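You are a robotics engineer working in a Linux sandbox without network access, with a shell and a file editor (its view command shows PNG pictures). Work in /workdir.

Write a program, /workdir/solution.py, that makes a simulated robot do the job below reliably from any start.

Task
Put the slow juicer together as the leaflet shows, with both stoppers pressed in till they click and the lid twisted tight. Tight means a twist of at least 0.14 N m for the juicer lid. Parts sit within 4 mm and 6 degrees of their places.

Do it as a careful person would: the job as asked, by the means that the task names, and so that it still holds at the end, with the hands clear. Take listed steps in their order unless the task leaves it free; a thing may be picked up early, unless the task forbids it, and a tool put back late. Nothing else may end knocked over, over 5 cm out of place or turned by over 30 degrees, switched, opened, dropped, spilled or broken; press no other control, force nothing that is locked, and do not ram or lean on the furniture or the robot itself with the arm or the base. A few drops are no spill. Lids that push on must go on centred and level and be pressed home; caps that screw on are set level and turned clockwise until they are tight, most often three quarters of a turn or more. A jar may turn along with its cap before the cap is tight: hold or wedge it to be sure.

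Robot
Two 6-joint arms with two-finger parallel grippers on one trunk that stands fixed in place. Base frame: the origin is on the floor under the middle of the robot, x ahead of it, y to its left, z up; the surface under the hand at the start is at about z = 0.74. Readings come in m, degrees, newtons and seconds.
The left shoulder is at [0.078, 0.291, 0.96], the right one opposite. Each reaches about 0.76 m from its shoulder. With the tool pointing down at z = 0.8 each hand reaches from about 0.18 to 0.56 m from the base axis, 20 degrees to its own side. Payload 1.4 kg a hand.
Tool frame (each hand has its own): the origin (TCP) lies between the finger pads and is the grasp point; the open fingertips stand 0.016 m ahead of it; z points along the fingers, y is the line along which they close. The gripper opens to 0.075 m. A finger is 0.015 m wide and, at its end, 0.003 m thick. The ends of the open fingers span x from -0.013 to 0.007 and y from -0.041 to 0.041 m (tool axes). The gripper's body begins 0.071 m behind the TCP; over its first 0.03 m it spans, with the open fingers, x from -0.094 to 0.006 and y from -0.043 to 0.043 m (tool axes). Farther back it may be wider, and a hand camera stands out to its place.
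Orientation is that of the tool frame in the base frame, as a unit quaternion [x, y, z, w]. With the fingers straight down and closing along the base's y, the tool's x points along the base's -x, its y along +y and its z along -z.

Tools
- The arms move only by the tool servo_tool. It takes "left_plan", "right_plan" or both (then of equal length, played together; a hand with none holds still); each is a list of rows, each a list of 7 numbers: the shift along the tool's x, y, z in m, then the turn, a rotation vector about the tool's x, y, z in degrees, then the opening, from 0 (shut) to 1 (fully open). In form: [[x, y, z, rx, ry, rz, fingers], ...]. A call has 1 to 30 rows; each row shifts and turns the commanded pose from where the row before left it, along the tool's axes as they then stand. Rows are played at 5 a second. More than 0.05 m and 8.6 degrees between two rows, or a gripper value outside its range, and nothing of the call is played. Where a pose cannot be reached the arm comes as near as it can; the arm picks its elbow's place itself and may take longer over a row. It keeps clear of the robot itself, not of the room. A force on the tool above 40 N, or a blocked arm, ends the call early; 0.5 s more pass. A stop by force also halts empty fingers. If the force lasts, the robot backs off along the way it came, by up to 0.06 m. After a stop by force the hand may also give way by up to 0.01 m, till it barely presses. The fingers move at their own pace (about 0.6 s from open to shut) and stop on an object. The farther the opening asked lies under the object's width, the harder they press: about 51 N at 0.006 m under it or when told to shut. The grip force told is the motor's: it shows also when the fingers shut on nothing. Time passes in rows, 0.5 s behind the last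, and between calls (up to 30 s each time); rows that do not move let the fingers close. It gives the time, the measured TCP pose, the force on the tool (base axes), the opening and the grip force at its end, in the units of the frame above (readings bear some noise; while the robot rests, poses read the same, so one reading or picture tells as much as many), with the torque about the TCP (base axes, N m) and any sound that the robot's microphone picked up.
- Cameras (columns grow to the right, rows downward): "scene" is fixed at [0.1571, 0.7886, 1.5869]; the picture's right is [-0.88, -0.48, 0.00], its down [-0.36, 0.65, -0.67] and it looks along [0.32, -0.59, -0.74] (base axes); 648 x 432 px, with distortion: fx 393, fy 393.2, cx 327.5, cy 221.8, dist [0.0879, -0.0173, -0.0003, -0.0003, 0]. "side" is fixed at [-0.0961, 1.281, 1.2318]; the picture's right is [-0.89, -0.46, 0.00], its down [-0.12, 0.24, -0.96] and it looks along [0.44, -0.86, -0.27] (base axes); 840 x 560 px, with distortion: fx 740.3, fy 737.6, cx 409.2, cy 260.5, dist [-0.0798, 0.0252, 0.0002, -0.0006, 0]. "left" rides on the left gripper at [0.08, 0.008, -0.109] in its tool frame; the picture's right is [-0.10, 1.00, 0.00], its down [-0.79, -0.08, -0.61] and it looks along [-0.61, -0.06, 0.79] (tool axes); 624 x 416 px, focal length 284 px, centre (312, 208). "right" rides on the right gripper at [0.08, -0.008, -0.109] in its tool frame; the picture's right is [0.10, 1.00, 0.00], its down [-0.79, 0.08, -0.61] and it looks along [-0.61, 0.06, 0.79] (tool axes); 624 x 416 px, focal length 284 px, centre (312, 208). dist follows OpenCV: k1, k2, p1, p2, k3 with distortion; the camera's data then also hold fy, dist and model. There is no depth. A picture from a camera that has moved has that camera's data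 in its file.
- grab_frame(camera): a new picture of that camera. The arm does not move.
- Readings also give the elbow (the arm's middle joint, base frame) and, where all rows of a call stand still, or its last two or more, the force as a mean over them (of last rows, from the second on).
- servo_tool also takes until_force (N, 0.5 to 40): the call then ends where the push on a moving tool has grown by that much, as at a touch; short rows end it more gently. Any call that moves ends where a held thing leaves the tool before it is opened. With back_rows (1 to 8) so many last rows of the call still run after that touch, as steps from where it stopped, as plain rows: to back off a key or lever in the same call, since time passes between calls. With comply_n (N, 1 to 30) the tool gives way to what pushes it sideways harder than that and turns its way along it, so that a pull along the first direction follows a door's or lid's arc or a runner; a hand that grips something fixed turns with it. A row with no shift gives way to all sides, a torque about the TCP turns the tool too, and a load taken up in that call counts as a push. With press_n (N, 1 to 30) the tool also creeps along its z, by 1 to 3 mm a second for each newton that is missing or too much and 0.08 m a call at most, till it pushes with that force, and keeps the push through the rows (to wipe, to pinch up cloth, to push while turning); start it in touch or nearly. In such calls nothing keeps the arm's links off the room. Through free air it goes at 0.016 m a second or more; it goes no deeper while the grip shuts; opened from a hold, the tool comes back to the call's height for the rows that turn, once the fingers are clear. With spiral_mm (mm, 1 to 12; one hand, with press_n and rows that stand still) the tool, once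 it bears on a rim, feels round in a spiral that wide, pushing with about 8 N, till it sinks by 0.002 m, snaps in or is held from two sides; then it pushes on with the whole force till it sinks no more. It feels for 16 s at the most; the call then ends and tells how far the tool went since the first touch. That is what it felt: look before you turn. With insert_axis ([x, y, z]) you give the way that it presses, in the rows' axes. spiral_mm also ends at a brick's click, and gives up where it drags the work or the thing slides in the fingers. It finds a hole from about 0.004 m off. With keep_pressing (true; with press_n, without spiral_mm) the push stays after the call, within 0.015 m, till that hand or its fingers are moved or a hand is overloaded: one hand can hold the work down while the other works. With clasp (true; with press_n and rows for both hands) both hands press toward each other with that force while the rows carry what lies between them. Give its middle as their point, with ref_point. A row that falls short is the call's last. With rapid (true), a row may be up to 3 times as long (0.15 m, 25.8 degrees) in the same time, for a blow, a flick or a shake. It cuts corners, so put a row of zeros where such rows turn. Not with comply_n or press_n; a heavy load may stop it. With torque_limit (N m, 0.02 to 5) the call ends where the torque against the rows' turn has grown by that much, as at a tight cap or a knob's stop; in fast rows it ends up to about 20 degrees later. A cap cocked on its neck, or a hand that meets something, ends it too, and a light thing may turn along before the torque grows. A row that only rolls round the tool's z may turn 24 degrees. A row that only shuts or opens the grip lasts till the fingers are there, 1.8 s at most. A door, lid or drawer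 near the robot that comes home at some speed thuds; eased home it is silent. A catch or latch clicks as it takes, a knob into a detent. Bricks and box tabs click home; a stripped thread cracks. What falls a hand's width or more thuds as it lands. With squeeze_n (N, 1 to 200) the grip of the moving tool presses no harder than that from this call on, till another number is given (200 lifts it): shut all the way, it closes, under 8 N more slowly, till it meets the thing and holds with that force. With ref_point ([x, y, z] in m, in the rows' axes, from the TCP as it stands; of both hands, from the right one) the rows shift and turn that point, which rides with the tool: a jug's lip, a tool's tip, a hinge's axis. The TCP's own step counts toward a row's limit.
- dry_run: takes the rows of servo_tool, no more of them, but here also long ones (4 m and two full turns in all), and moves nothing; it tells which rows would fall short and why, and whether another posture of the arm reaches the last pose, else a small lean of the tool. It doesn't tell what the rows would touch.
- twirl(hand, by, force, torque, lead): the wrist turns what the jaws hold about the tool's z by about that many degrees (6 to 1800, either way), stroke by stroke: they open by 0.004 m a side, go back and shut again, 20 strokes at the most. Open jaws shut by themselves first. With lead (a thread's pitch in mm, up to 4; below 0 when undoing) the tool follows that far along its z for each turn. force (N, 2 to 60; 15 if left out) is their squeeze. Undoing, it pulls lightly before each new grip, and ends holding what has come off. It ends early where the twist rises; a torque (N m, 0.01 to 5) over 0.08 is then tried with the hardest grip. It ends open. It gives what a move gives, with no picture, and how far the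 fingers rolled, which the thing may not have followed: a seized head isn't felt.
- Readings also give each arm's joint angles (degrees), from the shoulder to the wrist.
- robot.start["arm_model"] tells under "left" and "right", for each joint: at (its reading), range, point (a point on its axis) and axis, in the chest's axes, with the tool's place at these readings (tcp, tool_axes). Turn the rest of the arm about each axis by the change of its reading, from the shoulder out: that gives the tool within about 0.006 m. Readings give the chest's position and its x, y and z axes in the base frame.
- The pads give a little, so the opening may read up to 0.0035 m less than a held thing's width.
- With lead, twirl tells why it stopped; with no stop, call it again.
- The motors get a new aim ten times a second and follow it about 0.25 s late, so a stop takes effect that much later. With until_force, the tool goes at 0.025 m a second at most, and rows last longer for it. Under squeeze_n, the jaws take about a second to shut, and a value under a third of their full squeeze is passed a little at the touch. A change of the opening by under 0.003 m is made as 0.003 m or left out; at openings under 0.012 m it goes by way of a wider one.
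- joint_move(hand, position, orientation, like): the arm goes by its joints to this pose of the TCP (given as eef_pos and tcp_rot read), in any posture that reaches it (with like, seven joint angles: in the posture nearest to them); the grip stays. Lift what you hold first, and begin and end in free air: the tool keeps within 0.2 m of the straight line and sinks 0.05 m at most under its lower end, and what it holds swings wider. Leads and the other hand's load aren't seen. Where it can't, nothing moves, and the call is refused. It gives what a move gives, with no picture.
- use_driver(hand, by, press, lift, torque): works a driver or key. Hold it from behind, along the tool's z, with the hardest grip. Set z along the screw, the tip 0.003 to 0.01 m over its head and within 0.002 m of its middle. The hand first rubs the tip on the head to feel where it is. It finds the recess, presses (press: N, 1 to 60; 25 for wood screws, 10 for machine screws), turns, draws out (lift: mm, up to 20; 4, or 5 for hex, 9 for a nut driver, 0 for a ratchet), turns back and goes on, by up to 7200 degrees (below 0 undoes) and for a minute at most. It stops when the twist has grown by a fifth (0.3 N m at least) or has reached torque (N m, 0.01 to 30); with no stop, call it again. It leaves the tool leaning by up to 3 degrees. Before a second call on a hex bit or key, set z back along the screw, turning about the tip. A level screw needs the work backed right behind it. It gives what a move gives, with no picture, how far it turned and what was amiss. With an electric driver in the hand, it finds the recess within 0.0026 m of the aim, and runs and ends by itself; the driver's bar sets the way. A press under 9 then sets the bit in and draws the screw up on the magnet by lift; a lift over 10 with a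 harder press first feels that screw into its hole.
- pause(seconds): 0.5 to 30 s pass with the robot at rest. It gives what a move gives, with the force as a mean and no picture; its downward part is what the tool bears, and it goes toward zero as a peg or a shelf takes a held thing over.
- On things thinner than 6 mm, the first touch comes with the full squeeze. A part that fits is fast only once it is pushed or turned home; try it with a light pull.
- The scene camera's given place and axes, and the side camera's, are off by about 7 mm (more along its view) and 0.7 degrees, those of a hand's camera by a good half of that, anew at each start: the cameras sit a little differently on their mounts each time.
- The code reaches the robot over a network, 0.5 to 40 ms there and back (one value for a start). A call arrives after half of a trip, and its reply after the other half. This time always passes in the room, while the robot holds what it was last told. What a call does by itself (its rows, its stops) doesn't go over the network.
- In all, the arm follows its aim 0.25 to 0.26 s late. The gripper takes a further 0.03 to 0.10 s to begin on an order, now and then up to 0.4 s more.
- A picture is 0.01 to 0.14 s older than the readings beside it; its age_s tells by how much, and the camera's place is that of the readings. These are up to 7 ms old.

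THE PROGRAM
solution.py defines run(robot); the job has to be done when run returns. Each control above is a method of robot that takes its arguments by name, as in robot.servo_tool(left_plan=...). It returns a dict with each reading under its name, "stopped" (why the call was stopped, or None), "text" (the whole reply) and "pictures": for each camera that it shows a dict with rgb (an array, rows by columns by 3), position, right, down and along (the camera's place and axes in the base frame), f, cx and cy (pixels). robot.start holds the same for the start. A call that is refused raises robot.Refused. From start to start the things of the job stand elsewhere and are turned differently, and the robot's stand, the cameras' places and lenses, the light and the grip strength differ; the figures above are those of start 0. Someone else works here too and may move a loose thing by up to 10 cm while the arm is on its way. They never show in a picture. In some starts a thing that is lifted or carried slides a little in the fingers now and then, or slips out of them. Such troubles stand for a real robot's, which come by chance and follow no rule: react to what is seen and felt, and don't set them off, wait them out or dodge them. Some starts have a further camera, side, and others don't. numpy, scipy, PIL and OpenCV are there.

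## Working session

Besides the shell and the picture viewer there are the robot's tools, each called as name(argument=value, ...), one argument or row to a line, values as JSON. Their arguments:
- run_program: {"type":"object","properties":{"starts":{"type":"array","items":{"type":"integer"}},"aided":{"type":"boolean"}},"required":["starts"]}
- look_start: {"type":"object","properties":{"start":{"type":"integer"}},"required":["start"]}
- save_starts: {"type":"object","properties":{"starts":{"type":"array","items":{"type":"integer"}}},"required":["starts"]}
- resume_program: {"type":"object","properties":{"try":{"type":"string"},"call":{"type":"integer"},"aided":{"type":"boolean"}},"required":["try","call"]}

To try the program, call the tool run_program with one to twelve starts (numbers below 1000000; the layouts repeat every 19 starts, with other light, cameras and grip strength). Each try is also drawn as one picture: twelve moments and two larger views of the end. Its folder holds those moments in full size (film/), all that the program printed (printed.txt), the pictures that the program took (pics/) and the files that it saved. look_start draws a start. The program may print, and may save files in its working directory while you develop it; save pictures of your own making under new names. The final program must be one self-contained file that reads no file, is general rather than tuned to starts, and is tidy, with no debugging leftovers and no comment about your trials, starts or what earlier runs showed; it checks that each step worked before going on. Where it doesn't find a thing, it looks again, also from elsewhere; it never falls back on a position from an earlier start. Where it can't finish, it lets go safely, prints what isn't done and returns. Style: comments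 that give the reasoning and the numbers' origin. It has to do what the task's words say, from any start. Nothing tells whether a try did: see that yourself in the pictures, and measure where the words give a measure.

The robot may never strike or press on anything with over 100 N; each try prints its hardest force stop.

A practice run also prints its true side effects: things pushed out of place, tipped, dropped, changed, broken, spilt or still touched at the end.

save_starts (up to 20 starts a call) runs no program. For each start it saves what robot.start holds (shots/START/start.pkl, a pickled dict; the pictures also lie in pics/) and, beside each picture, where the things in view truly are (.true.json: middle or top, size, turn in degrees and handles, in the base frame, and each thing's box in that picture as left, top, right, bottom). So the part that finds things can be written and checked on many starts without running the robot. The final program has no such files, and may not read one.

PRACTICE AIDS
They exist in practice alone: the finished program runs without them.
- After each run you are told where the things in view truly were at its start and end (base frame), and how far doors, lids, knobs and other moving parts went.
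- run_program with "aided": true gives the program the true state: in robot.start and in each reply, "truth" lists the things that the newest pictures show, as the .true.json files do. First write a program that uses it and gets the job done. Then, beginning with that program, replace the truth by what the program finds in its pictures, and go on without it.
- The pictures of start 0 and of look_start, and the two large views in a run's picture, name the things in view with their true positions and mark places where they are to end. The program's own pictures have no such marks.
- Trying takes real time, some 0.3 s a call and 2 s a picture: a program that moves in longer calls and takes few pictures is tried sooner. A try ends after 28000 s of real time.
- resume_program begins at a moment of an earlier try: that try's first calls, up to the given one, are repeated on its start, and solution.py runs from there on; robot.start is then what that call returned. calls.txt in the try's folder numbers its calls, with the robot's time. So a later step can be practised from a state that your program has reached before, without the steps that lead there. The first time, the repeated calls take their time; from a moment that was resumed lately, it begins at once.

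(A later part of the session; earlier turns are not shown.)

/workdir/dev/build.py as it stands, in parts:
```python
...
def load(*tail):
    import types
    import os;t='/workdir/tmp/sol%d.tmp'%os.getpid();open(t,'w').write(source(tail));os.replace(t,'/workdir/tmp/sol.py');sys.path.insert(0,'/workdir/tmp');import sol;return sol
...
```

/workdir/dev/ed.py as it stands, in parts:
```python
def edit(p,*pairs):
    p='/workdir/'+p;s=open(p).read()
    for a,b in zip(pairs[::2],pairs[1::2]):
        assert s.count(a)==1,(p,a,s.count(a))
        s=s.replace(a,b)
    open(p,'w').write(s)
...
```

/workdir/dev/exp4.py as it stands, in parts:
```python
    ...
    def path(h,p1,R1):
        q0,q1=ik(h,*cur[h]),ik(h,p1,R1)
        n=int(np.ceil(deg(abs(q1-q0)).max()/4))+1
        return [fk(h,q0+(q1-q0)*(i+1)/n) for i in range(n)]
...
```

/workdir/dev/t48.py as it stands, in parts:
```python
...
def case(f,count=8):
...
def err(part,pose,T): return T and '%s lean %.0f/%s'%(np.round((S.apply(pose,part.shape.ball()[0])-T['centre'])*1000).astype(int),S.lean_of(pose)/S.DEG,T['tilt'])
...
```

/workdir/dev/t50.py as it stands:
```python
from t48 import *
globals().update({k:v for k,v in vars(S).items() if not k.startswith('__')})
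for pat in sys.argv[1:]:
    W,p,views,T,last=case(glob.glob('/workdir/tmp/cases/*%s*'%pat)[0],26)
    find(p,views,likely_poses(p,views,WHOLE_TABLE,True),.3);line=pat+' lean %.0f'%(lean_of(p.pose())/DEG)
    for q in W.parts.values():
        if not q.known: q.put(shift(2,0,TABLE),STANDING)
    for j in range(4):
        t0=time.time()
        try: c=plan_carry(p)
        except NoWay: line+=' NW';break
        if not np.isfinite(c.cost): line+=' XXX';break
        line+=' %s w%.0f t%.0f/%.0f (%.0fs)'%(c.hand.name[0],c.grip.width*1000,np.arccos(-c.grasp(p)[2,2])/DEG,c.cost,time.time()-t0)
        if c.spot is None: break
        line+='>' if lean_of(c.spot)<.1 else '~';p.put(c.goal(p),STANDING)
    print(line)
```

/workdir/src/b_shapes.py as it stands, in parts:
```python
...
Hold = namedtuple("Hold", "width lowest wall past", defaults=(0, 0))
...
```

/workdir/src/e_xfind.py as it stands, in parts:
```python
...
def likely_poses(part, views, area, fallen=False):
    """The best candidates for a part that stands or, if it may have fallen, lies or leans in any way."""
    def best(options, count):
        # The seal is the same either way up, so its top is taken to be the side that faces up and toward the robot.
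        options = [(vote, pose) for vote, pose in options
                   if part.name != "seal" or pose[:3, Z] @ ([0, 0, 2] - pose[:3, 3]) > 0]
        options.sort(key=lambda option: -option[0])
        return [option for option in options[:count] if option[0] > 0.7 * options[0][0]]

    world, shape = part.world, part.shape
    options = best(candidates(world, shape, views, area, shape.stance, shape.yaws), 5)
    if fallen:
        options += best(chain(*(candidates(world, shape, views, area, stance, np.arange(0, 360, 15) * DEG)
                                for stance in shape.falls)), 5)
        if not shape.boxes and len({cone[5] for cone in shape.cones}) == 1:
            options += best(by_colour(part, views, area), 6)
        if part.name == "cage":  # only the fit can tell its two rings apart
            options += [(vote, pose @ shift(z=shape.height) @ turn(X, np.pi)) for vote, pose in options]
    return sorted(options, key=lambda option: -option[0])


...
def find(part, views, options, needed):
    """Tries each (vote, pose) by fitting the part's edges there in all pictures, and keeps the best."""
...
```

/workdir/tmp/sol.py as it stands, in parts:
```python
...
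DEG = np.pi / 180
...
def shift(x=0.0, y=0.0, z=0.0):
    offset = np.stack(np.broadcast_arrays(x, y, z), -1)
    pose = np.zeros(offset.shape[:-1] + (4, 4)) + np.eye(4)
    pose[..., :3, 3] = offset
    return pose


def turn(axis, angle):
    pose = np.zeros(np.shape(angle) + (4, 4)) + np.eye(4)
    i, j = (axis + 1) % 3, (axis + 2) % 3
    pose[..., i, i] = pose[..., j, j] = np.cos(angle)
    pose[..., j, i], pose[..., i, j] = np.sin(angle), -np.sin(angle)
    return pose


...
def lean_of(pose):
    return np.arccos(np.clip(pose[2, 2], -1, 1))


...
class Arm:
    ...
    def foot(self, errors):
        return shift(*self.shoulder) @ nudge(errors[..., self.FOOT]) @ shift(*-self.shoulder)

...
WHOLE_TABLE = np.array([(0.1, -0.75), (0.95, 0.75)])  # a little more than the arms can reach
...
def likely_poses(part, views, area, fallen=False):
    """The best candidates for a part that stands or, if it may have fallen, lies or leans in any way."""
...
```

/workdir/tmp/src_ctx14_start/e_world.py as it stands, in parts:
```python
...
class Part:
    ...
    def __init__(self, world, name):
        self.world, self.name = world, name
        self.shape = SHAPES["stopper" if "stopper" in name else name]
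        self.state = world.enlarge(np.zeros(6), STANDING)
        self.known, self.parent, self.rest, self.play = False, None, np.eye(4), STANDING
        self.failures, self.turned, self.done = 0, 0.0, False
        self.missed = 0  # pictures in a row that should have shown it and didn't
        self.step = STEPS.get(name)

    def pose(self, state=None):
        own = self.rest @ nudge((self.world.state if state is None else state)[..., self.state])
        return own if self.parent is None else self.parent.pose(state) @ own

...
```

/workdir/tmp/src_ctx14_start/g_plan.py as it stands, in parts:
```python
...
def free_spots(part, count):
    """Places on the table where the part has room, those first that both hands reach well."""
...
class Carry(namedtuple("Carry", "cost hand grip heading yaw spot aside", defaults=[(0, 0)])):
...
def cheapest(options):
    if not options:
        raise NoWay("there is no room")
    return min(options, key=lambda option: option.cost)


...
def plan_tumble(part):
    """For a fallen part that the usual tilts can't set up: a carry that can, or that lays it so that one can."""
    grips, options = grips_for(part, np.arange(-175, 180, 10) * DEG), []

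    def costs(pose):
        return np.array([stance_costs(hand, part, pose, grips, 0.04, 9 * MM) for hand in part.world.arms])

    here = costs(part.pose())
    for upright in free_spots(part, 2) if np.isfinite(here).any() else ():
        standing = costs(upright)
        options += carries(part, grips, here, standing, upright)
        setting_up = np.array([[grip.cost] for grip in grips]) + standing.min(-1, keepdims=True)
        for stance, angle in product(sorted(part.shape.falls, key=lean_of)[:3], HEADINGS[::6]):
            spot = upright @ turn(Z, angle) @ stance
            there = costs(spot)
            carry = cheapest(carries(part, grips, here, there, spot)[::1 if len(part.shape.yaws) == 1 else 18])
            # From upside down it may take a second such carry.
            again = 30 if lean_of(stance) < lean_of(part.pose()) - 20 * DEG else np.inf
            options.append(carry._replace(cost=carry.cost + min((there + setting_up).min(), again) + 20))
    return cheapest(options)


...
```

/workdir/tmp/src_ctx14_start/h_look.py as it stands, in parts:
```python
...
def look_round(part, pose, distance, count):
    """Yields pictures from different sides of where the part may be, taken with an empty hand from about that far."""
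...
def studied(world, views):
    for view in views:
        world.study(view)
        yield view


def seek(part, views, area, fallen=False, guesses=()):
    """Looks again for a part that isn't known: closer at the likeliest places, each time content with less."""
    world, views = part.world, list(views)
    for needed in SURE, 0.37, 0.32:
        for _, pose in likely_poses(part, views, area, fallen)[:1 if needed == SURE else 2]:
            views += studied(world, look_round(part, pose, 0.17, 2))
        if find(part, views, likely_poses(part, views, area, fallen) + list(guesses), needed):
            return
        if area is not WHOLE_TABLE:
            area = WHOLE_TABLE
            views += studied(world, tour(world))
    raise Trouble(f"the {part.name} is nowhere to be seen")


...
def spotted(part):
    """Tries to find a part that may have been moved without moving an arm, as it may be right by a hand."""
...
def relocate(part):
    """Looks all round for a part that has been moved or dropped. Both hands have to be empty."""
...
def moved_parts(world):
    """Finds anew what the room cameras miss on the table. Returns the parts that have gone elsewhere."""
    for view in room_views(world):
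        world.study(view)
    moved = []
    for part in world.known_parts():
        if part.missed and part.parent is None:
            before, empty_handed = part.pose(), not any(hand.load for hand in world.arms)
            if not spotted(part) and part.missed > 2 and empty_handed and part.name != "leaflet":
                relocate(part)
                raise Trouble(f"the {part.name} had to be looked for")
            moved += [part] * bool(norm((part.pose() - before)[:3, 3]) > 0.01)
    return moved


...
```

```bash
cd /workdir && python3 - <<'E'
import sys;sys.path.insert(0,'dev')
from ed import *
edit('src/g_plan.py','''    for upright in free_spots(part, 2) if np.isfinite(here).any() else ():
        standing = costs(upright)
''','''    for count, upright in enumerate(free_spots(part, 8) if np.isfinite(here).any() else ()):
        if count > 1 and np.isfinite(cheapest(options).cost):
            break
        standing = costs(upright)
''')
E
cat dev/build.py; ls dev | tr '\n' ' '; grep -n -i -E "mark|cage" runs/057_start173/printed.txt | sed -n 1,200p | cut -c1-150 | grep -v "fit\|view" | tail -30; cd dev;  OMP_NUM_THREADS=1 timeout 500 python3 t50.py 044_start5_0475
```

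```text
import sys,glob
def source(tail=None):
    s=''.join(open(f).read() for f in sorted(glob.glob('/workdir/src/?_*.py')))
    for t in (tail or []):
        if '@' in t:
            import pickle,zlib,base64
            r,n=t.split('@');d=pickle.load(open(f'/workdir/runs/{r}/log.pkl','rb'));n=int(n);m=d['marks'][n];m['call']=n
            last=[e[2] for e in d['log'][:n] if 'left_eef_pos' in e[2]]
            m['start']={**d['start'],**(last[-1] if last else {}),'pictures':{k:None for k in d['start']['pictures']}};m['truth']=m['start'].get('truth')
            s+='\nMARK=%r\n'%base64.b64encode(zlib.compress(pickle.dumps(m)))
        else: s+='\n'+open(f'/workdir/dev/{t}.py').read()
    return s
def load(*tail):
    import types
    import os;t='/workdir/tmp/sol%d.tmp'%os.getpid();open(t,'w').write(source(tail));os.replace(t,'/workdir/tmp/sol.py');sys.path.insert(0,'/workdir/tmp');import sol;return sol
if __name__=='__main__':
    open('/workdir/solution.py','w').write(source(sys.argv[1:]).rstrip()+'\n');print(len(source(sys.argv[1:]).splitlines()),'lines')
aid.py build.py cal1.py cal2.py cal3.py cal4.py cal5.py cal6.py calls.py ed.py exp1.py exp10.py exp11.py exp12.py exp13.py exp14.py exp15.py exp2.py exp3.py exp4.py exp5.py exp6.py exp7.py exp8.py exp9.py kin.py pics.py rec.py replay.py run6.py run7.py run8.py shapes0.py t1.py t10.py t11.py t12.py t13.py t14.py t15.py t16.py t17.py t18.py t19.py t2.py t20.py t21.py t22.py t23.py t24.py t25.py t26.py t27.py t28.py t29.py t3.py t30.py t31.py t32.py t33.py t34.py t35.py t36.py t37.py t38.py t39.py t4.py t40.py t41.py t42.py t43.py t44.py t45.py t46.py t47.py t48.py t49.py t5.py t50.py t51.py t52.py t53.py t54.py t55.py t56.py t57.py t58.py t59.py t6.py t60.py t61.py t62.py t63.py t64.py t65.py t66.py t67.py t68.py t7.py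 t8.py t9.py trace.py upics.py view.py vis0.py 1:Giving up, as the cage is nowhere to be seen. Not done: cage, screen, auger, pulp stopper, juice stopper, lid, hopper, pusher
2:<sought 42 juice cup> (cag-) pulcup (cag-) (cag-) juicup (cag-) (cag-) sie (cag-) (cag-) bow (cag-) <sought 217 cage at[367.> [217 the cage had to b
3:OFF juice cup[-1.4 -2.6  0. ] t0 y0; cage[ 205.7   41.2 -129. ] t180 y-21; screen[ 181.5 -325.9 -129. ] t0 y0 | calls 469 real 1032 cpu 412
044_start5_0475 lean 180 l w5 t45/73 (51s)~ l w5 t48/52 (70s)~ l w4 t49/8 (11s)> l w4 t30/3 (1s)
```

```bash
cd /workdir && cat dev/rec.py dev/trace.py; python3 -c "
import pickle;d=pickle.load(open('runs/057_start173/log.pkl','rb'));print(list(d['marks']))"; sed -n 2p runs/057_start173/printed.txt
```

```text
import pickle,time
class Rec:
    """records replies; gives the truth for printing"""
    def __init__(s,robot,say=print):
        s.Refused=getattr(robot,'Refused',KeyError);s.say=say;s.robot=robot;s.start=robot.start;s.log=[];s.truth=robot.start.get('truth');s.n=0;s.pic=0;s.marks={}
    def __getattr__(s,name):
        f=getattr(s.robot,name)
        def call(**k):
            r=f(**k);s.n+=1
            if r.get('pictures'): s.pic+=1
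            if r.get('truth'): s.truth=r['truth']
            odd={a:b for a,b in r.items() if not a.startswith(('left_','right_')) and 'allow a turn' not in a and not a.startswith('stop') and a not in('taken','time','text','pictures','truth','stopped','chest position','chest axes')}
            if odd or r.get('stopped'): s.say('   [%d]'%s.n,(r.get('stopped') or '')[:90],odd or '')
            c={a:b for a,b in r.items() if a!='pictures'}
            c['pictures']={n:{a:(cv2.imencode('.png',b)[1] if a=='rgb' else b) for a,b in p.items()} for n,p in r.get('pictures',{}).items()}
            s.log.append((name,k,c));return r
        return call
    def save(s,**more): pickle.dump(dict(start=s.start,log=s.log,marks=s.marks,**more),open('log.pkl','wb'))
def true_of(rec,part):
    ts=[t for t in rec.truth if NAMES.get(t['name'])==part.name or ('stopper' in part.name and 'stopper' in t['name'])]
    return min(ts,key=lambda t:norm(np.array(t['centre'])-part.pose()[:3,3])) if ts else None
def report(rec,part,tag='',fit=None,hand=None):
    b=part.world.base;s='%-9s [%d]'%(tag,rec.n)
    st=step_between(seat_of(part),part.pose()) if part.step else np.zeros(6)
    d=part.pose()[:3,3]-seat_of(part)[:3,3]
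    s+=' est-seat %s lean %.1f'%(d*1000,lean_of(part.pose())/DEG) if norm(d[:2])<.03 else ''
    if rec.truth:
        t,tb=true_of(rec,part),true_of(rec,b)
        if t and tb:
            e=apply(part.pose(),[0,0,part.shape.height/2])-apply(b.pose(),[0,0,.0785])-(np.array(t['centre'])-tb['centre'])
            s+=' err %s true foot %.0f tilt %s yaw %s'%(e*1000,(t['foot_top_z'][0]-TABLE)*1000,t['tilt'],t['yaw'])
    if fit is not None: s+=' q %.2f n %d jar %.0f'%(fit.quality,fit.support,getattr(fit,'jar',-1))
    if hand: s+=' gap %.1f F %s'%(hand.gap*1000,hand.force.round(0))
    print(s)

def mark(rec,W):
    nm=lambda p:p and p.name
    rec.marks[rec.n]=dict(state=W.state.copy(),cov=W.covariance.copy(),table=W.table,
        parts={n:dict({k:v for k,v in vars(p).items() if k not in('world','shape','step','parent')},parent=nm(p.parent)) for n,p in W.parts.items()},
        arms={a.name:dict(aim=a.aim,opening=a.opening,q_seen=a.q_seen,load=nm(a.load)) for a in W.arms})
def restore(rec):
    import base64,zlib
    m=pickle.loads(zlib.decompress(base64.b64decode(MARK)));rec.n=m['call'];rec.log=[('x',{},{'pictures':{}})]*rec.n
    rec.start=dict(m['start'],**{k:v for k,v in rec.start.items() if k!='pictures'});rec.truth=rec.truth or m['truth']
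    W=World(rec);W.table=m['table'];W.state=m['state'];W.covariance=m['cov'];by={**W.parts,**{a.name:a for a in W.arms},None:None}
    for n,d in m['parts'].items(): vars(W.parts[n]).update(d,parent=by[d['parent']])
    for a in W.arms: d=m['arms'][a.name];vars(a).update(d,load=by[d['load']])
    return W
# development tail: records everything and prints a compact trace
import traceback
REC=None;OUT=[]
def say(*a): OUT.append(' '.join(str(x) for x in a))
def terr(part):
    if not REC.truth or part.name=='leaflet': return ''
    t,tb=true_of(REC,part),true_of(REC,part.world.base)
    if not(t and tb): return ''
    e=apply(part.pose(),[0,0,part.shape.height/2])-apply(part.world.base.pose(),[0,0,.0785])-(np.array(t['centre'])-tb['centre'])
    y=' yaw est%.0f true%.0f'%(wrap(yaw_of(part.pose())-yaw_of(part.world.base.pose()),np.pi)/DEG,wrap((t['yaw']-tb['yaw'])*DEG,np.pi)/DEG) if part.name in('bowl','cage') else ''
    return ' err%s foot%.0f tilt%s'%(np.round(e*1000).astype(int),(t['foot_top_z'][0]-TABLE)*1000,t['tilt'])+y
def where(part):
    if not part.step: return terr(part)
    d=offset_of(part)
    return (' off%s lean%.0f'%(d*1000,lean_of(part.pose())/DEG) if norm(d[:2])<.03 else ' at%s'%np.round((part.pose()[:3,3]-[0,0,TABLE])*1000))+terr(part)
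def spy(name,after=None,before=None):
    f=globals()[name]
    def g(*a,**k):
        if before: before(*a,**k)
        try: r=f(*a,**k)
        except Trouble as e:
            if not getattr(e,'told',0): say('  !!',REC.n,name,type(e).__name__,e);e.told=1
            raise
        if after: after(r,*a,*k.values())
        return r
    globals()[name]=g
    for k_,v in FINISH.items():
        if v is f: FINISH[k_]=g
_fit=World.fit_part
def fit_part(s,view,part,loose=0,shaded=False):
    f=_fit(s,view,part,loose,shaded);part.last='q%.2f n%d j%.0f L%d%s'%(f.quality,f.support,getattr(f,'jar',-1),loose,'S'*shaded);return f
World.fit_part=fit_part
spy('plan_carry',lambda c,p:say('==',REC.n,p.name,c.hand.name,'tilt%.0f cost%.1f'%(np.arccos(-c.grip.tool[2,2])/DEG,c.cost),'' if c.spot is None else 'via %s'%(c.spot[:2,3]*1000)))
spy('confirm',lambda r,h,p:say('    look',REC.n,p.last,where(p),'gap%.1f'%(h.gap*1000)))
spy('inspect',lambda r,h,p:say('    seen',REC.n,p.last,where(p)))
spy('confirm_held',lambda r,h,p:say('    held',REC.n,p.last,where(p),'gap%.1f'%(h.gap*1000)))
spy('descend',lambda r,p,c,rest:say('  descend',REC.n,r,'aside',np.array(c.aside)*1000,'F',c.hand.force.round(0)))
spy('relocate',lambda r,p:say('  relocated',REC.n,p.name,where(p)))
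spy('spotted',lambda r,p:say('  spotted',REC.n,p.name,r,p.missed,where(p)))
spy('check_table')
spy('seek',lambda r,p,*a:say('  sought',REC.n,p.name,where(p),'lean%.0f'%(lean_of(p.pose())/DEG)))
spy('move',lambda r,p,c:say('  moved',REC.n,p.name,p.done))
spy('persist',None,lambda p,*a:mark(REC,p.world))
spy('bring_within_reach',None,lambda w:mark(REC,w))
spy('plan_aside',lambda c,p:say('==',REC.n,p.name,c.hand.name,'aside cost%.1f'%c.cost,c.spot[:2,3]*1000))
spy('plan_draw',lambda d,w:say('==',REC.n,'draw side',d.side,d.way,len(d.moves)-1,[p.name for p in d.in_way],'over%.0f'%(overreach(w,w.base.pose())*1000)))
spy('pull',lambda r,b,d:say('  pulled',REC.n,b.pose()[:2,3]*1000,'%.0f'%(yaw_of(b.pose())/DEG),'over%.0f'%(overreach(b.world,b.pose())*1000),REC.truth and [true_of(REC,b)[k] for k in('centre','yaw')]))
for n_ in('push_seal_home','click_stopper','key_auger','tighten_lid'): spy(n_,lambda r,p,c:say('  finished',REC.n,r,where(p),'F',c.hand.force.round(0),'T',c.hand.torque*10))
for n_ in('take','bring','let_go','survey','plan_way_out'): spy(n_)
_run=run
def brief():
    """one line for the console"""
    s=[]
    for l in OUT:
        w=l.split()
        if s and w[0]=='!!' and s[-1].endswith(' '.join(w[4:])[:60]+']') and s[-1].startswith('['+w[1]): continue
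        if w[0]=='spotted': s.append('(%s%s)'%(w[2][:3],'+' if 'True' in w else '-'))
        elif w[0]=='!!': s.append('[%s %s]'%(w[1],' '.join(w[4:])[:60]))
        elif w[0]=='descend' and w[2]=='False': s.append('x')
        elif w[0]=='moved': s.append(''.join(x[:3] for x in w[2:-1])+('' if w[-1]=='True' else '?'))
        elif w[0] in('sought','CRASH','pulled'): s.append('<%s>'%' '.join(w[:4]))
    return ' '.join(s)
def run(robot):
    global REC
    REC=Rec(robot,say);t0=time.time()
    try:
        if 'MARK' in globals(): resumed(restore(REC))
        else: _run(REC)
    except Trouble as e: say('END',e)
    except Exception: say('CRASH',traceback.format_exc()[-900:]);print(OUT[-1][-500:])
    REC.save();open('trace.txt','w').write('\n'.join(OUT)+'\n')
    print(brief());print(verdict(),'| calls',REC.n,'real %.0f cpu %.0f'%(time.time()-t0,time.process_time()))
def resumed(W):
    if not W.parts['pulp cup'].done: bring_within_reach(W)
    for n in STEPS:
        if not W.parts[n].done: persist(W.parts[n],plan_carry)
def verdict():
    """the end by the truth: parts that are off their seats"""
    T={}
    for r in [REC.start]+[e[2] for e in REC.log]:
        seen=r.get('truth') or [];st=[t for t in seen if 'stopper' in t['name']]
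        for t in seen:
            if t['name'] in NAMES: T[NAMES[t['name']]]=t
        if len(st)==2: T['s']=st
    if 'base' not in T: return ''
    b=T['base'];B=shift(b['centre'][0],b['centre'][1],TABLE)@turn(Z,b['yaw']*DEG);out=[]
    mid={'pulp cup':(-98.6,55),'juice cup':(98.6,55),'sieve':(98.6,96),'bowl':(0,154),'seal':(0,133),'cage':(0,162),'screen':(0,168),'auger':(0,181),'lid':(0,227.3),'hopper':(0,287),'pusher':(0,279)}
    items=[(n,T[n],m) for n,m in mid.items() if n in T]+[('stopper',t,(79.9*np.sign(apply(inv(B),t['centre'])[0]),156)) for t in T.get('s',[])]
    for n,t,(x,z) in items:
        e=apply(inv(B),t['centre'])*1000-[x,0,z];yaw=wrap((t['yaw']-b['yaw'])*DEG,np.pi*(2 if n=='bowl' else 1))/DEG if n in('bowl','cage') else 0
        if norm(e)>2.8 or t['tilt']>3 or abs(yaw)>3.5: out.append('%s%s t%s y%.0f'%(n,e,t['tilt'],yaw))
    return 'OFF '+'; '.join(out[:3]) if out else 'all seated'
[42, 75, 115, 150, 192, 380]
<sought 42 juice cup> (cag-) pulcup (cag-) (cag-) juicup (cag-) (cag-) sie (cag-) (cag-) bow (cag-) <sought 217 cage at[367.> [217 the cage had to be looked for] (cag-) (cag-) <sought 248 cage at[367.> [248 the cage had to be looked for] (cag-) (cag-) <sought 279 cage at[367.> [279 the cage had to be looked for] (cag-) (cag-) (cag-) <sought 336 seal at[> sea? (cag-) (cag-) sea (cag-) [400 a part has slipped out of the fingers] [468 the cage is nowhere to be seen]
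```

```bash
cd /workdir && python3 - <<'E'
import sys;sys.path.insert(0,'dev')
from ed import *
edit('src/h_look.py','''            if not spotted(part) and part.missed > 2 and empty_handed and part.name != "leaflet":
                relocate(part)
''','''            if not spotted(part) and part.missed > 2 and empty_handed and part.step and not part.hard_to_see:
                relocate(part)
                part.hard_to_see = norm((part.pose() - before)[:3, 3]) < 0.01
''')
edit('src/h_look.py','and part.step and not part.hard_to_see','and not part.hard_to_see')
edit('src/e_world.py','''        self.missed = 0  # pictures in a row that should have shown it and didn't
''','''        self.missed = 0  # pictures in a row that should have shown it and didn't
        self.hard_to_see = name == "leaflet"  # then such misses aren't worth a search
''')
E
awk 'length>120{print FILENAME": "FNR}' src/*.py; python3 dev/build.py aid rec trace 057_start173@380
```

```text
src/b_shapes.py: 260
2420 lines
```

resume_program(
  try="057_start173",
  call=380,
  aided=true,
)

```text
start 173: the program ran to its end; ended at 1344 s after 483 calls; force stops 0; side effects: none; picture: runs/058_start173/film.png
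truly, at the start (base frame, m): juicer base middle [0.427, -0.013, 0.818], turned 178.0 degrees; juice cup middle [0.338, -0.319, 0.783], turned -7.0 degrees; pulp cup middle [0.233, 0.068, 0.783], turned -161.0 degrees; cup sieve middle [0.394, -0.155, 0.752], turned 126.0 degrees; juicer bowl middle [0.57, 0.186, 0.769], turned 164.0 degrees; shaft seal middle [0.232, -0.115, 0.744], turned 64.0 degrees; wiper cage middle [0.371, 0.178, 0.773], turned -109.0 degrees; juicing screen middle [0.257, 0.319, 0.779], turned 79.0 degrees; auger middle [0.222, -0.224, 0.784], turned -154.0 degrees; hopper middle [0.415, -0.494, 0.762], turned 29.0 degrees; pusher middle [0.529, -0.512, 0.788], turned 108.0 degrees; spout stopper middle [0.289, -0.456, 0.75], turned 8.0 degrees; spout stopper middle [0.24, -0.374, 0.75], turned 159.0 degrees; juicer lid middle [0.456, -0.285, 0.792], turned -169.0 degrees
truly, at the end (base frame, m): juicer base middle [0.427, -0.013, 0.818], turned 178.0 degrees; juice cup middle [0.329, -0.008, 0.795], turned 12.0 degrees; pulp cup middle [0.526, -0.016, 0.795], turned 169.0 degrees; cup sieve middle [0.329, -0.007, 0.836], turned 136.0 degrees; juicer bowl middle [0.428, -0.013, 0.894], turned 176.0 degrees; wiper cage middle [0.428, -0.013, 0.902], turned 177.0 degrees; juicing screen middle [0.428, -0.013, 0.908], turned 6.0 degrees; auger middle [0.427, -0.012, 0.921], turned -118.0 degrees; hopper middle [0.428, -0.012, 1.027], turned 96.0 degrees; pusher middle [0.428, -0.012, 1.019], turned 165.0 degrees; spout stopper middle [0.348, -0.008, 0.896], turned 76.0 degrees; spout stopper middle [0.508, -0.018, 0.896], turned -104.0 degrees; juicer lid middle [0.428, -0.013, 0.967], turned 45.0 degrees
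(cag-) [400 a part has slipped out of the fingers] <sought 460 cage at[351.> (cag-) [505 the cage isn't where it was put] (cag-) <sought 523 cage at[464.> cag? (cag-) cag scr aug pulsto juisto lid hop pus
all seated | calls 863 real 974 cpu 280
```

```bash
cd /workdir && sed -n 1,60p runs/058_start173/trace.txt | cut -c1-150; sed -n 258,262p src/b_shapes.py
```

```text
== 380 cage left tilt25 cost2.5 
    look 383 q0.58 n469 j-1 L1  at[367. 178.   0.] err[-1  0 -1] foot0 tilt0 yaw est73 true73 gap22.3
  spotted 389 cage False 1  at[367. 178.   0.] err[-1  0 -1] foot0 tilt0 yaw est73 true73
    look 392 q0.56 n515 j-1 L1  at[367. 178.   0.] err[-1  0 -1] foot0 tilt0 yaw est73 true73 gap22.3
    look 395 q0.48 n553 j-1 L1  at[367. 178.   0.] err[-1  0 -1] foot0 tilt0 yaw est73 true73 gap22.3
    held 399 q0.50 n554 j-1 L1  at[365. 178.  39.] err[ 0  0 -1] foot39 tilt0 yaw est76 true75 gap4.1
   [400] stopped in row 10 (left hand): the held thing left the tool; the commanded pose is now the {'heard': 'thud'}
  !! 400 bring Dropped a part has slipped out of the fingers
  sought 460 cage  at[351. 100.  71.] err[-1  0 -3] foot-3 tilt9 yaw est-57 true66 lean173
  relocated 460 cage  at[351. 100.  71.] err[-1  0 -3] foot-3 tilt9 yaw est-57 true66
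== 460 cage right tilt175 cost50.5 via [432.  225.4]
    look 464 q0.37 n374 j-1 L1  at[351. 100.  72.] err[-1  0 -2] foot-3 tilt9 yaw est-59 true66 gap22.6
  spotted 470 cage False 2  at[351. 100.  72.] err[-1  0 -2] foot-3 tilt9 yaw est-59 true66
    look 473 q0.36 n428 j-1 L1  at[351. 100.  73.] err[-1  0 -2] foot-3 tilt9 yaw est-60 true66 gap22.6
    look 476 q0.59 n476 j-1 L0S  at[351. 100.  72.] err[-1  0 -2] foot-3 tilt9 yaw est-60 true66 gap22.6
    held 480 q0.63 n490 j-1 L0S  at[350. 102. 107.] err[ 0 -1 -5] foot36 tilt8 yaw est-70 true69 gap4.1
    held 483 q0.66 n441 j-1 L0S  at[430. 225.  84.] err[ 1  3 -2] foot15 tilt90 yaw est-20 true-60 gap4.1
    held 488 q0.66 n440 j-1 L0S  at[433. 225.  59.] err[ 2  2 -2] foot-9 tilt90 yaw est-20 true-61 gap4.1
    held 492 q0.65 n437 j-1 L0S  at[432. 227.  48.] err[ 2  2 -2] foot-20 tilt90 yaw est-20 true-61 gap4.1
  descend 492 True aside [0. 0.] F [0. 0. 1.]
  !! 505 inspect Lost the cage isn't where it was put
  spotted 509 cage False 0  at[432. 227.  48.] err[26 15 -2] foot-8 tilt90 yaw est-20 true65
  sought 523 cage  at[464. 213.  50.] err[-1  1 -1] foot-8 tilt90 yaw est-34 true65 lean90
  relocated 523 cage  at[464. 213.  50.] err[-1  1 -1] foot-8 tilt90 yaw est-34 true65
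== 523 cage right tilt60 cost8.0 via [500. 180.]
    look 527 q0.61 n392 j-1 L1  at[464. 213.  50.] err[-1  1 -1] foot-8 tilt90 yaw est-34 true65 gap22.0
    look 532 q0.54 n411 j-1 L1  at[464. 212.  49.] err[-1  0 -1] foot-8 tilt90 yaw est-35 true65 gap22.0
    look 535 q0.54 n471 j-1 L1  at[464. 212.  50.] err[-1  0 -1] foot-8 tilt90 yaw est-35 true65 gap22.0
    held 539 q0.55 n468 j-1 L1  at[462. 210.  86.] err[-2  0  0] foot26 tilt89 yaw est-37 true68 gap4.3
    held 541 q0.74 n500 j-1 L0S  at[498. 179.  31.] err[ 1 -2  0] foot29 tilt1 yaw est70 true69 gap4.3
    held 546 q0.74 n500 j-1 L0S  at[499. 179.  11.] err[ 0 -2 -1] foot10 tilt0 yaw est70 true69 gap4.3
    held 550 q0.74 n501 j-1 L0S  at[500. 181.  -1.] err[-1 -2 -2] foot0 tilt0 yaw est70 true69 gap4.3
  descend 550 True aside [0. 0.] F [-2. -3.  2.]
    seen 554 q0.39 n371 j-1 L1  at[499. 182.   0.] err[-2 -1 -1] foot0 tilt0 yaw est69 true69
  moved 554 cage False
== 554 cage left tilt25 cost2.5 
    look 558 q0.60 n462 j-1 L1  at[500. 183.   0.] err[-1  0 -1] foot0 tilt0 yaw est70 true69 gap22.0
  spotted 564 cage False 1  at[500. 183.   0.] err[-1  0 -1] foot0 tilt0 yaw est70 true69
    look 567 q0.56 n501 j-1 L1  at[500. 183.  -0.] err[-1  0 -1] foot0 tilt0 yaw est70 true69 gap22.0
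    look 570 q0.50 n531 j-1 L1  at[500. 184.  -0.] err[-2  0 -1] foot0 tilt0 yaw est70 true69 gap22.0
    held 574 q0.50 n532 j-1 L1  at[501. 184.  40.] err[-2  1  0] foot38 tilt1 yaw est68 true68 gap3.8
    held 576 q0.56 n394 j-1 L1  off[ 2.1  0.2 71.3] lean0 err[ 0  0 -1] foot200 tilt0 yaw est0 true0 gap3.5
    held 581 q0.55 n402 j-1 L1  off[ 0.4  0.6 62.5] lean0 err[-1  0 -1] foot191 tilt0 yaw est-0 true-1 gap3.5
    held 593 q0.47 n454 j-1 L1  off[ 0.3 -0.7  0.3] lean0 err[ 0  0 -1] foot129 tilt0 yaw est-0 true-1 gap3.5
  descend 593 True aside [0. 0.] F [ 1. -1.  4.]
    seen 597 q0.59 n414 j-1 L1  off[ 0.5 -1.   0. ] lean0 err[ 1  0 -1] foot129 tilt0 yaw est-0 true-1
  moved 597 cage True
== 597 screen left tilt25 cost2.0 
    look 599 q0.81 n208 j-1 L1  at[252. 318.  -0.] err[-2  0 -1] foot0 tilt0 gap21.5
    look 603 q0.79 n224 j-1 L1  at[252. 318.  -0.] err[-2  0 -1] foot0 tilt0 gap21.5
    look 606 q0.76 n242 j-1 L1  at[252. 318.  -0.] err[-2  0 -1] foot0 tilt0 gap21.5
    held 610 q0.77 n227 j-1 L1  at[250. 321.  40.] err[-1  0 -1] foot38 tilt2 gap2.9
    held 612 q0.71 n212 j-1 L1  off[ 1.4  0.6 81.8] lean0 err[ 0  0 -1] foot211 tilt0 gap2.9
    held 617 q0.66 n180 j-1 L1  off[-1.2  0.7 35.5] lean0 err[ 0  0 -1] foot164 tilt0 gap2.9
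    held 625 q0.53 n137 j-1 L1  off[-0.6  0.2 -0.1] lean0 err[-1  0 -1] foot129 tilt0 gap2.9
  descend 625 True aside [0. 0.] F [ 1. -2.  4.]
    seen 629 q0.54 n129 j-1 L1  off[-0.5  0.4  0.2] lean0 err[ 0  1 -1] foot129 tilt0
  moved 629 screen True
== 629 auger left tilt40 cost3.1 
    look 631 q0.70 n46 j-1 L1  at[ 219. -226.   -0.] err[ 0 -1 -1] foot0 tilt0 gap36.0
# A part that lies on its side may also be taken by its body.
FALLEN_HOLDS = {"auger": [Hold(55, 32)], "pusher": [Hold(33.2, 25)], "hopper": [Hold(50, 1)],
                "cage": [Hold(5, -5, wall=46.9)], **dict.fromkeys(("pulp cup", "juice cup"), [Hold(54, 40), Hold(52, 16)])}
TWISTED = ("auger", "lid")
# Half way home and leaning by less than so many degrees, these can't simply be lifted off again.
```

```bash
cd /workdir && python3 - <<'E'
import sys;sys.path.insert(0,'dev')
from ed import *
edit('src/e_xfind.py','''        if part.name == "cage":  # only the fit can tell its two rings apart
            options += [(vote, pose @ shift(z=shape.height) @ turn(X, np.pi)) for vote, pose in options]
''','')
edit('src/h_look.py','''def seek(part''','''def tell_way_up(cage, views):
    """The cage fits nearly as well upside down, as its rings differ by 5 mm only. So both ways are tried alike."""
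    views = views + list(studied(cage.world, look_round(cage, cage.pose(), 0.17, 2)))
    flipped = cage.pose() @ shift(z=cage.shape.height) @ turn(X, np.pi)
    find(cage, views, [(0, cage.pose()), (0, flipped)], 0)


def seek(part''','''list(guesses), needed):
            return
''','''list(guesses), needed):
            if fallen and part.name == "cage":
                tell_way_up(part, views)
            return
''')
edit('src/b_shapes.py','''# A part that lies on its side may also be taken by its body.''','''# A part that has fallen over may also be taken by its body or its foot.''',
'''"cage": [Hold(5, -5, wall=46.9)], **dict''','''"cage": [Hold(5, -5, wall=46.9)],
                **dict''')
E
cd dev; cat t47.py; export OMP_NUM_THREADS=1; timeout 300 python3 t47.py 058_start173; ls ../tmp/cases | grep 058
```

```text
# saves the searches after drops as small cases: tmp/cases/*.pkl
import sys,os,re;from build import load;from replay import *
S=load('aid','rec');os.makedirs('/workdir/tmp/cases',exist_ok=True)
for run in sys.argv[1:]:
    d=pickle.load(open(f'/workdir/runs/{run}/log.pkl','rb'));L=open(f'/workdir/runs/{run}/trace.txt').read().splitlines();name=None
    for i,l in enumerate(L):
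        m=re.match(r'== \d+ (.*?) (left|right)',l)
        if m: name=m[1]
        m=re.match(r'  !! (\d+) \w+ Dropped',l)
        if not m: continue
        a=int(m[1]);e=next((x for x in L[i+1:] if 'sought' in x or 'nowhere' in x),None)
        if not e: continue
        b=int(re.search(r'\d+',e)[0]);n=max(k for k in d['marks'] if k<=a+1)
        log=[x for x in d['log'][a:b]]
        pickle.dump(dict(start=d['start'],mark=d['marks'][n],name=name,log=log,before=[x[2] for x in d['log'][:a] if 'left_eef_pos' in x[2]][-1]),open(f'/workdir/tmp/cases/{run}_{a:04d}_{name.replace(" ","")}.pkl','wb'));print(run,a,b,name)
058_start173 400 460 cage
058_start173_0400_cage.pkl
```

```bash
cd /workdir/dev; cat > t69.py <<'E'
# both ways up for the cage
from t48 import *
globals().update({k:v for k,v in vars(S).items() if not k.startswith('__')})
for pat in sys.argv[1:]:
    W,p,views,T,last=case(glob.glob('/workdir/tmp/cases/*%s*'%pat)[0],28)
    opts=likely_poses(p,views,WHOLE_TABLE,True)
    for need in .42,.37,.32:
        if find(p,views,opts,need): break
    a=err(p,p.pose(),T)
    f0=W.fit_part;F=[]
    def spy(*a,**k): r=f0(*a,**k);F.append(r);return r
    W.fit_part=spy
    find(p,views,[(0,p.pose()),(0,p.pose()@shift(z=p.shape.height)@turn(X,np.pi))],0);Q=[]
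    for k in range(0,len(F),len(views)):
        fs=F[k:k+len(views)];s=np.sqrt([f.support for f in fs]);Q.append(s@[f.quality for f in fs]/(s.sum()+5))
    print(pat,need,a,'->',err(p,p.pose(),T),round(lean_of(p.pose())/DEG),np.array(Q),flush=True)
E
export OMP_NUM_THREADS=1; (timeout 570 python3 t69.py 058_start173 034_start4_0297 034_start7_0380 ) > /tmp/o1.txt 2>&1  & (timeout 570 python3 t69.py 044_start5_0475 057_start173 034_start14_0207)> /tmp/o2.txt 2>&1 ; wait; cut -c1-150 /tmp/o1.txt /tmp/o2.txt
```

```text
058_start173 0.37 [-4 -1 -2] lean 174/9 -> [-4 -1  0] lean 9/9 9 [0.44 0.45 0.55 0.55]
034_start4_0297 0.42 [-3  1  0] lean 0/0 -> [-3  1  0] lean 0/0 0 [0.6  0.47 0.46]
034_start7_0380 0.42 [1 0 0] lean 0/0 -> [1 0 0] lean 0/0 0 [0.64 0.52 0.51]
044_start5_0475 0.42 None -> None 180 [0.55 0.55 0.48]
057_start173 0.42 [-4 -1  0] lean 180/180 -> [-4 -1  0] lean 180/180 180 [0.5  0.5  0.45]
034_start14_0207 0.42 [-4 -2  0] lean 0/0 -> [-4 -2  0] lean 0/0 0 [0.67 0.53 0.53]
```

```bash
cd /workdir/dev; export OMP_NUM_THREADS=1; (timeout 570 python3 t48.py '03[4]_' ; timeout 200 python3 t48.py '04[12]_'  ) > /tmp/o1.txt 2>&1  & (timeout 570 python3 t48.py '036_'; timeout 300 python3 t48.py '044_')> /tmp/o2.txt 2>&1 ; wait; cat /tmp/o1.txt /tmp/o2.txt | sort > ../tmp/new48b.txt; python3 - <<'E'
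import re
def rd(f): return {l.split()[0]:re.sub(r' Q0.00.*','',l.strip().split(' ',1)[1]) for l in open(f) if l[0]=='0'}
a,b=rd('/workdir/tmp/new48.txt'),rd('/workdir/tmp/new48b.txt')
print(len(a),len(b))
for k in b:
    if a.get(k)!=b[k]: print(k,'|',a.get(k),'|',b[k])
E
```

```text
46 61
034_start11_0087_juicecup | True [-1  1  0] lean 0/0 Q0.44 4 opts 5+1 s | True [-1  1  0] lean 0/0
034_start11_0377_juicestopper | True [-3  1  0] lean 0/0 Q0.67 9 opts 7+2 s | True [-3  1  0] lean 0/0
034_start14_0207_cage | True [-4 -2  0] lean 0/0 Q0.67 4 opts 14+3 s | True [-4 -2  0] lean 0/0
034_start14_0274_screen | True [-5 -2  0] lean 78/78 Q0.74 8 opts 3+3 s | True [-5 -2  0] lean 78/78
034_start14_0376_pulpstopper | True [-4 -4 -1] lean 84/90 Q0.58 9 opts 7+2 s | True [-4 -4 -1] lean 84/90
034_start14_0796_hopper | True [-4 -4  0] lean 0/0 Q0.68 9 opts 5+4 s | True [-4 -4  0] lean 0/0
034_start14_0858_pusher | True [-5 -3 -1] lean 84/84 Q0.68 9 opts 7+3 s | True [-5 -3  0] lean 85/84
034_start4_0052_pulpcup | True [-2  1 -1] lean 77/77 Q0.57 11 opts 5+3 s | True [-2  1  0] lean 78/77
034_start4_0230_seal | True None Q0.66 3 opts 4+1 s | True None
034_start4_0297_cage | True [-3  1  0] lean 0/0 Q0.60 2 opts 13+1 s | True [-3  1  0] lean 0/0
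034_start4_0368_screen | True [-3  2  0] lean 78/78 Q0.69 8 opts 3+3 s | True [-3  2  0] lean 79/78
034_start4_0471_auger | True [-1  1 -3] lean 118/116 Q0.54 6 opts 7+1 s | True [-2 -1 -1] lean 116/116
034_start4_0893_hopper | True [-5 -1  0] lean 0/0 Q0.71 8 opts 4+3 s | True [-5 -1  0] lean 0/0
034_start4_0955_pusher | True [-3  0 -1] lean 33/34 Q0.50 16 opts 7+6 s | True [-3  0 -1] lean 33/34
034_start7_0082_juicecup | True [ 0 -3  0] lean 87/88 Q0.37 10 opts 5+3 s | True [ 0 -3  0] lean 87/88
034_start7_0380_cage | True [1 0 0] lean 0/0 Q0.56 6 opts 13+5 s | True [1 0 0] lean 0/0
034_start7_0492_screen | True [1 1 0] lean 78/78 Q0.71 9 opts 3+3 s | True [1 1 0] lean 78/78
034_start7_0725_hopper | True [ 1 -1  0] lean 0/0 Q0.61 7 opts 4+3 s | True [ 1 -1  0] lean 0/0
034_start7_0788_pusher | True [ 1 -2 -1] lean 83/84 Q0.61 10 opts 7+3 s | True [ 1 -2 -1] lean 83/84
036_start17_0053_pulpcup | True [ 3  1 -1] lean 0/0 Q0.71 5 opts 4+1 s | True [ 3  1 -1] lean 0/0 Q0.74 5 opts 4+1 s
036_start17_0355_auger | False [-114  524  755] lean 0/78 | False [-114  524  755] lean 0/78 Q0.49 12 opts 6+1 s
036_start17_0446_pulpstopper | True [ 1 -1  0] lean 94/90 Q0.61 8 opts 7+2 s | True [ 1 -1  0] lean 93/90 Q0.67 8 opts 6+2 s
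036_start18_0053_pulpcup | True [ 5  5 -1] lean 89/88 Q0.64 12 opts 4+3 s | True [ 5  5 -1] lean 89/88 Q0.69 12 opts 4+3 s
036_start18_0111_juicecup | True [-2  3 -1] lean 87/88 Q0.56 11 opts 5+2 s | True [-2  3 -1] lean 87/88 Q0.57 11 opts 4+2 s
036_start18_0613_screen | True [2 5 0] lean 0/0 Q0.66 6 opts 3+3 s | True [2 5 0] lean 0/0 Q0.70 6 opts 3+2 s
036_start18_0677_auger | True [2 4 0] lean 79/78 Q0.61 10 opts 7+3 s | True [2 4 0] lean 79/78 Q0.60 9 opts 7+2 s
036_start18_0949_pusher | False [-330  210  766] lean 0/84 | False [-330  210  766] lean 0/84 Q0.63 12 opts 7+1 s
036_start2_0053_pulpcup | True [-4  2  1] lean 88/88 Q0.42 12 opts 4+2 s | True [-4  1  0] lean 89/88 Q0.63 12 opts 4+2 s
036_start2_0108_juicecup | True [-2  1  0] lean 0/0 Q0.57 10 opts 5+3 s | True [-2  1  0] lean 0/0 Q0.46 9 opts 5+2 s
036_start2_0172_sieve | True [-3  1  0] lean 0/0 Q0.59 3 opts 5+1 s | True [-3  1  0] lean 0/0
036_start2_0464_auger | True [-3  0  0] lean 116/116 Q0.69 7 opts 7+2 s | True [-3  0  0] lean 116/116 Q0.54 7 opts 6+2 s
036_start2_0617_pulpstopper | True [-2  0  0] lean 178/180 Q0.63 10 opts 7+2 s | True [-1  1 -3] lean 26/180 Q0.70 10 opts 6+2 s
036_start2_0719_juicestopper | True [-2  0  0] lean 91/90 Q0.64 9 opts 6+2 s | True [-2  0  0] lean 89/90 Q0.69 9 opts 6+2 s
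036_start4_0053_pulpcup | True [-1  1 -1] lean 88/88 Q0.61 11 opts 4+3 s | True [-1  1 -1] lean 89/88 Q0.64 11 opts 4+3 s
036_start4_0144_juicecup | True [-3  0  0] lean 0/0 Q0.65 6 opts 5+2 s | True [-3  0  0] lean 0/0 Q0.56 6 opts 4+2 s
036_start4_0399_auger | True [959 343 739] lean 87/78 Q0.27 12 opts 7+3 s | False [749 224 755] lean 0/78 Q0.68 12 opts 6+2 s
036_start4_0488_pulpstopper | True [-3  0  0] lean 53/56 Q0.57 10 opts 7+3 s | True [-3  0  0] lean 53/56 Q0.71 10 opts 6+3 s
036_start4_0701_juicestopper | True [-4  0  0] lean 0/0 Q0.67 10 opts 7+3 s | True [-4  0  0] lean 0/0 Q0.71 10 opts 7+2 s
036_start4_0863_pusher | True [-3 -1 -1] lean 84/84 Q0.57 13 opts 7+5 s | True [-3 -1 -1] lean 84/84 Q0.71 13 opts 7+4 s
041_start134_0142_pulpcup | True [-6  5 -1] lean 0/0 Q0.69 6 opts 4+2 s | True [-6  5 -1] lean 0/0 Q0.62 6 opts 4+2 s
041_start134_0347_seal | True [-8  3  0] lean 30/31 Q0.63 6 opts 4+1 s | True [-8  3  0] lean 30/31 Q0.67 3 opts 4+1 s
041_start136_0196_sieve | True [-10   1  -1] lean 54/54 Q0.50 6 opts 5+2 s | True [-10   1  -1] lean 54/54 Q0.60 6 opts 5+2 s
041_start145_0052_pulpcup | True [ 5  0 -1] lean 176/0 Q0.40 9 opts 4+2 s | True [3 1 1] lean 173/0 Q0.71 12 opts 4+3 s
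042_start134_0347_seal | True [-8  4  0] lean 22/163 Q0.60 3 opts 4+1 s | True [-8  4  0] lean 21/163 Q0.67 4 opts 4+1 s
044_start0_0052_pulpcup | None | True [-1 -3 -1] lean 87/88
044_start0_0230_seal | None | True [ 5 -5  0] lean 28/180
044_start0_3799_juicestopper | None | True [ 0 -4  0] lean 5/0
044_start0_3886_lid | None | True [ 0 -4  1] lean 0/0
044_start0_3981_hopper | None | True [ 0 -4  0] lean 0/0
044_start12_0081_juicecup | None | True [ 5  7 -2] lean 69/69
044_start12_0170_sieve | None | True [2 5 0] lean 29/29
044_start12_0258_bowl | None | True None
044_start5_0052_pulpcup | None | True [-7 -2 -1] lean 88/88
044_start5_0190_sieve | None | False [24 41 96] lean 0/0
044_start5_0278_bowl | None | True [-8  0  0] lean 0/0
044_start5_0374_seal | None | True [-9 -1  0] lean 2/0
044_start5_0475_cage | None | False None
044_start5_0837_lid | None | True [110 252   0] lean 114/114
044_start8_0093_juicecup | None | True [ 17 350  21] lean 150/88
```

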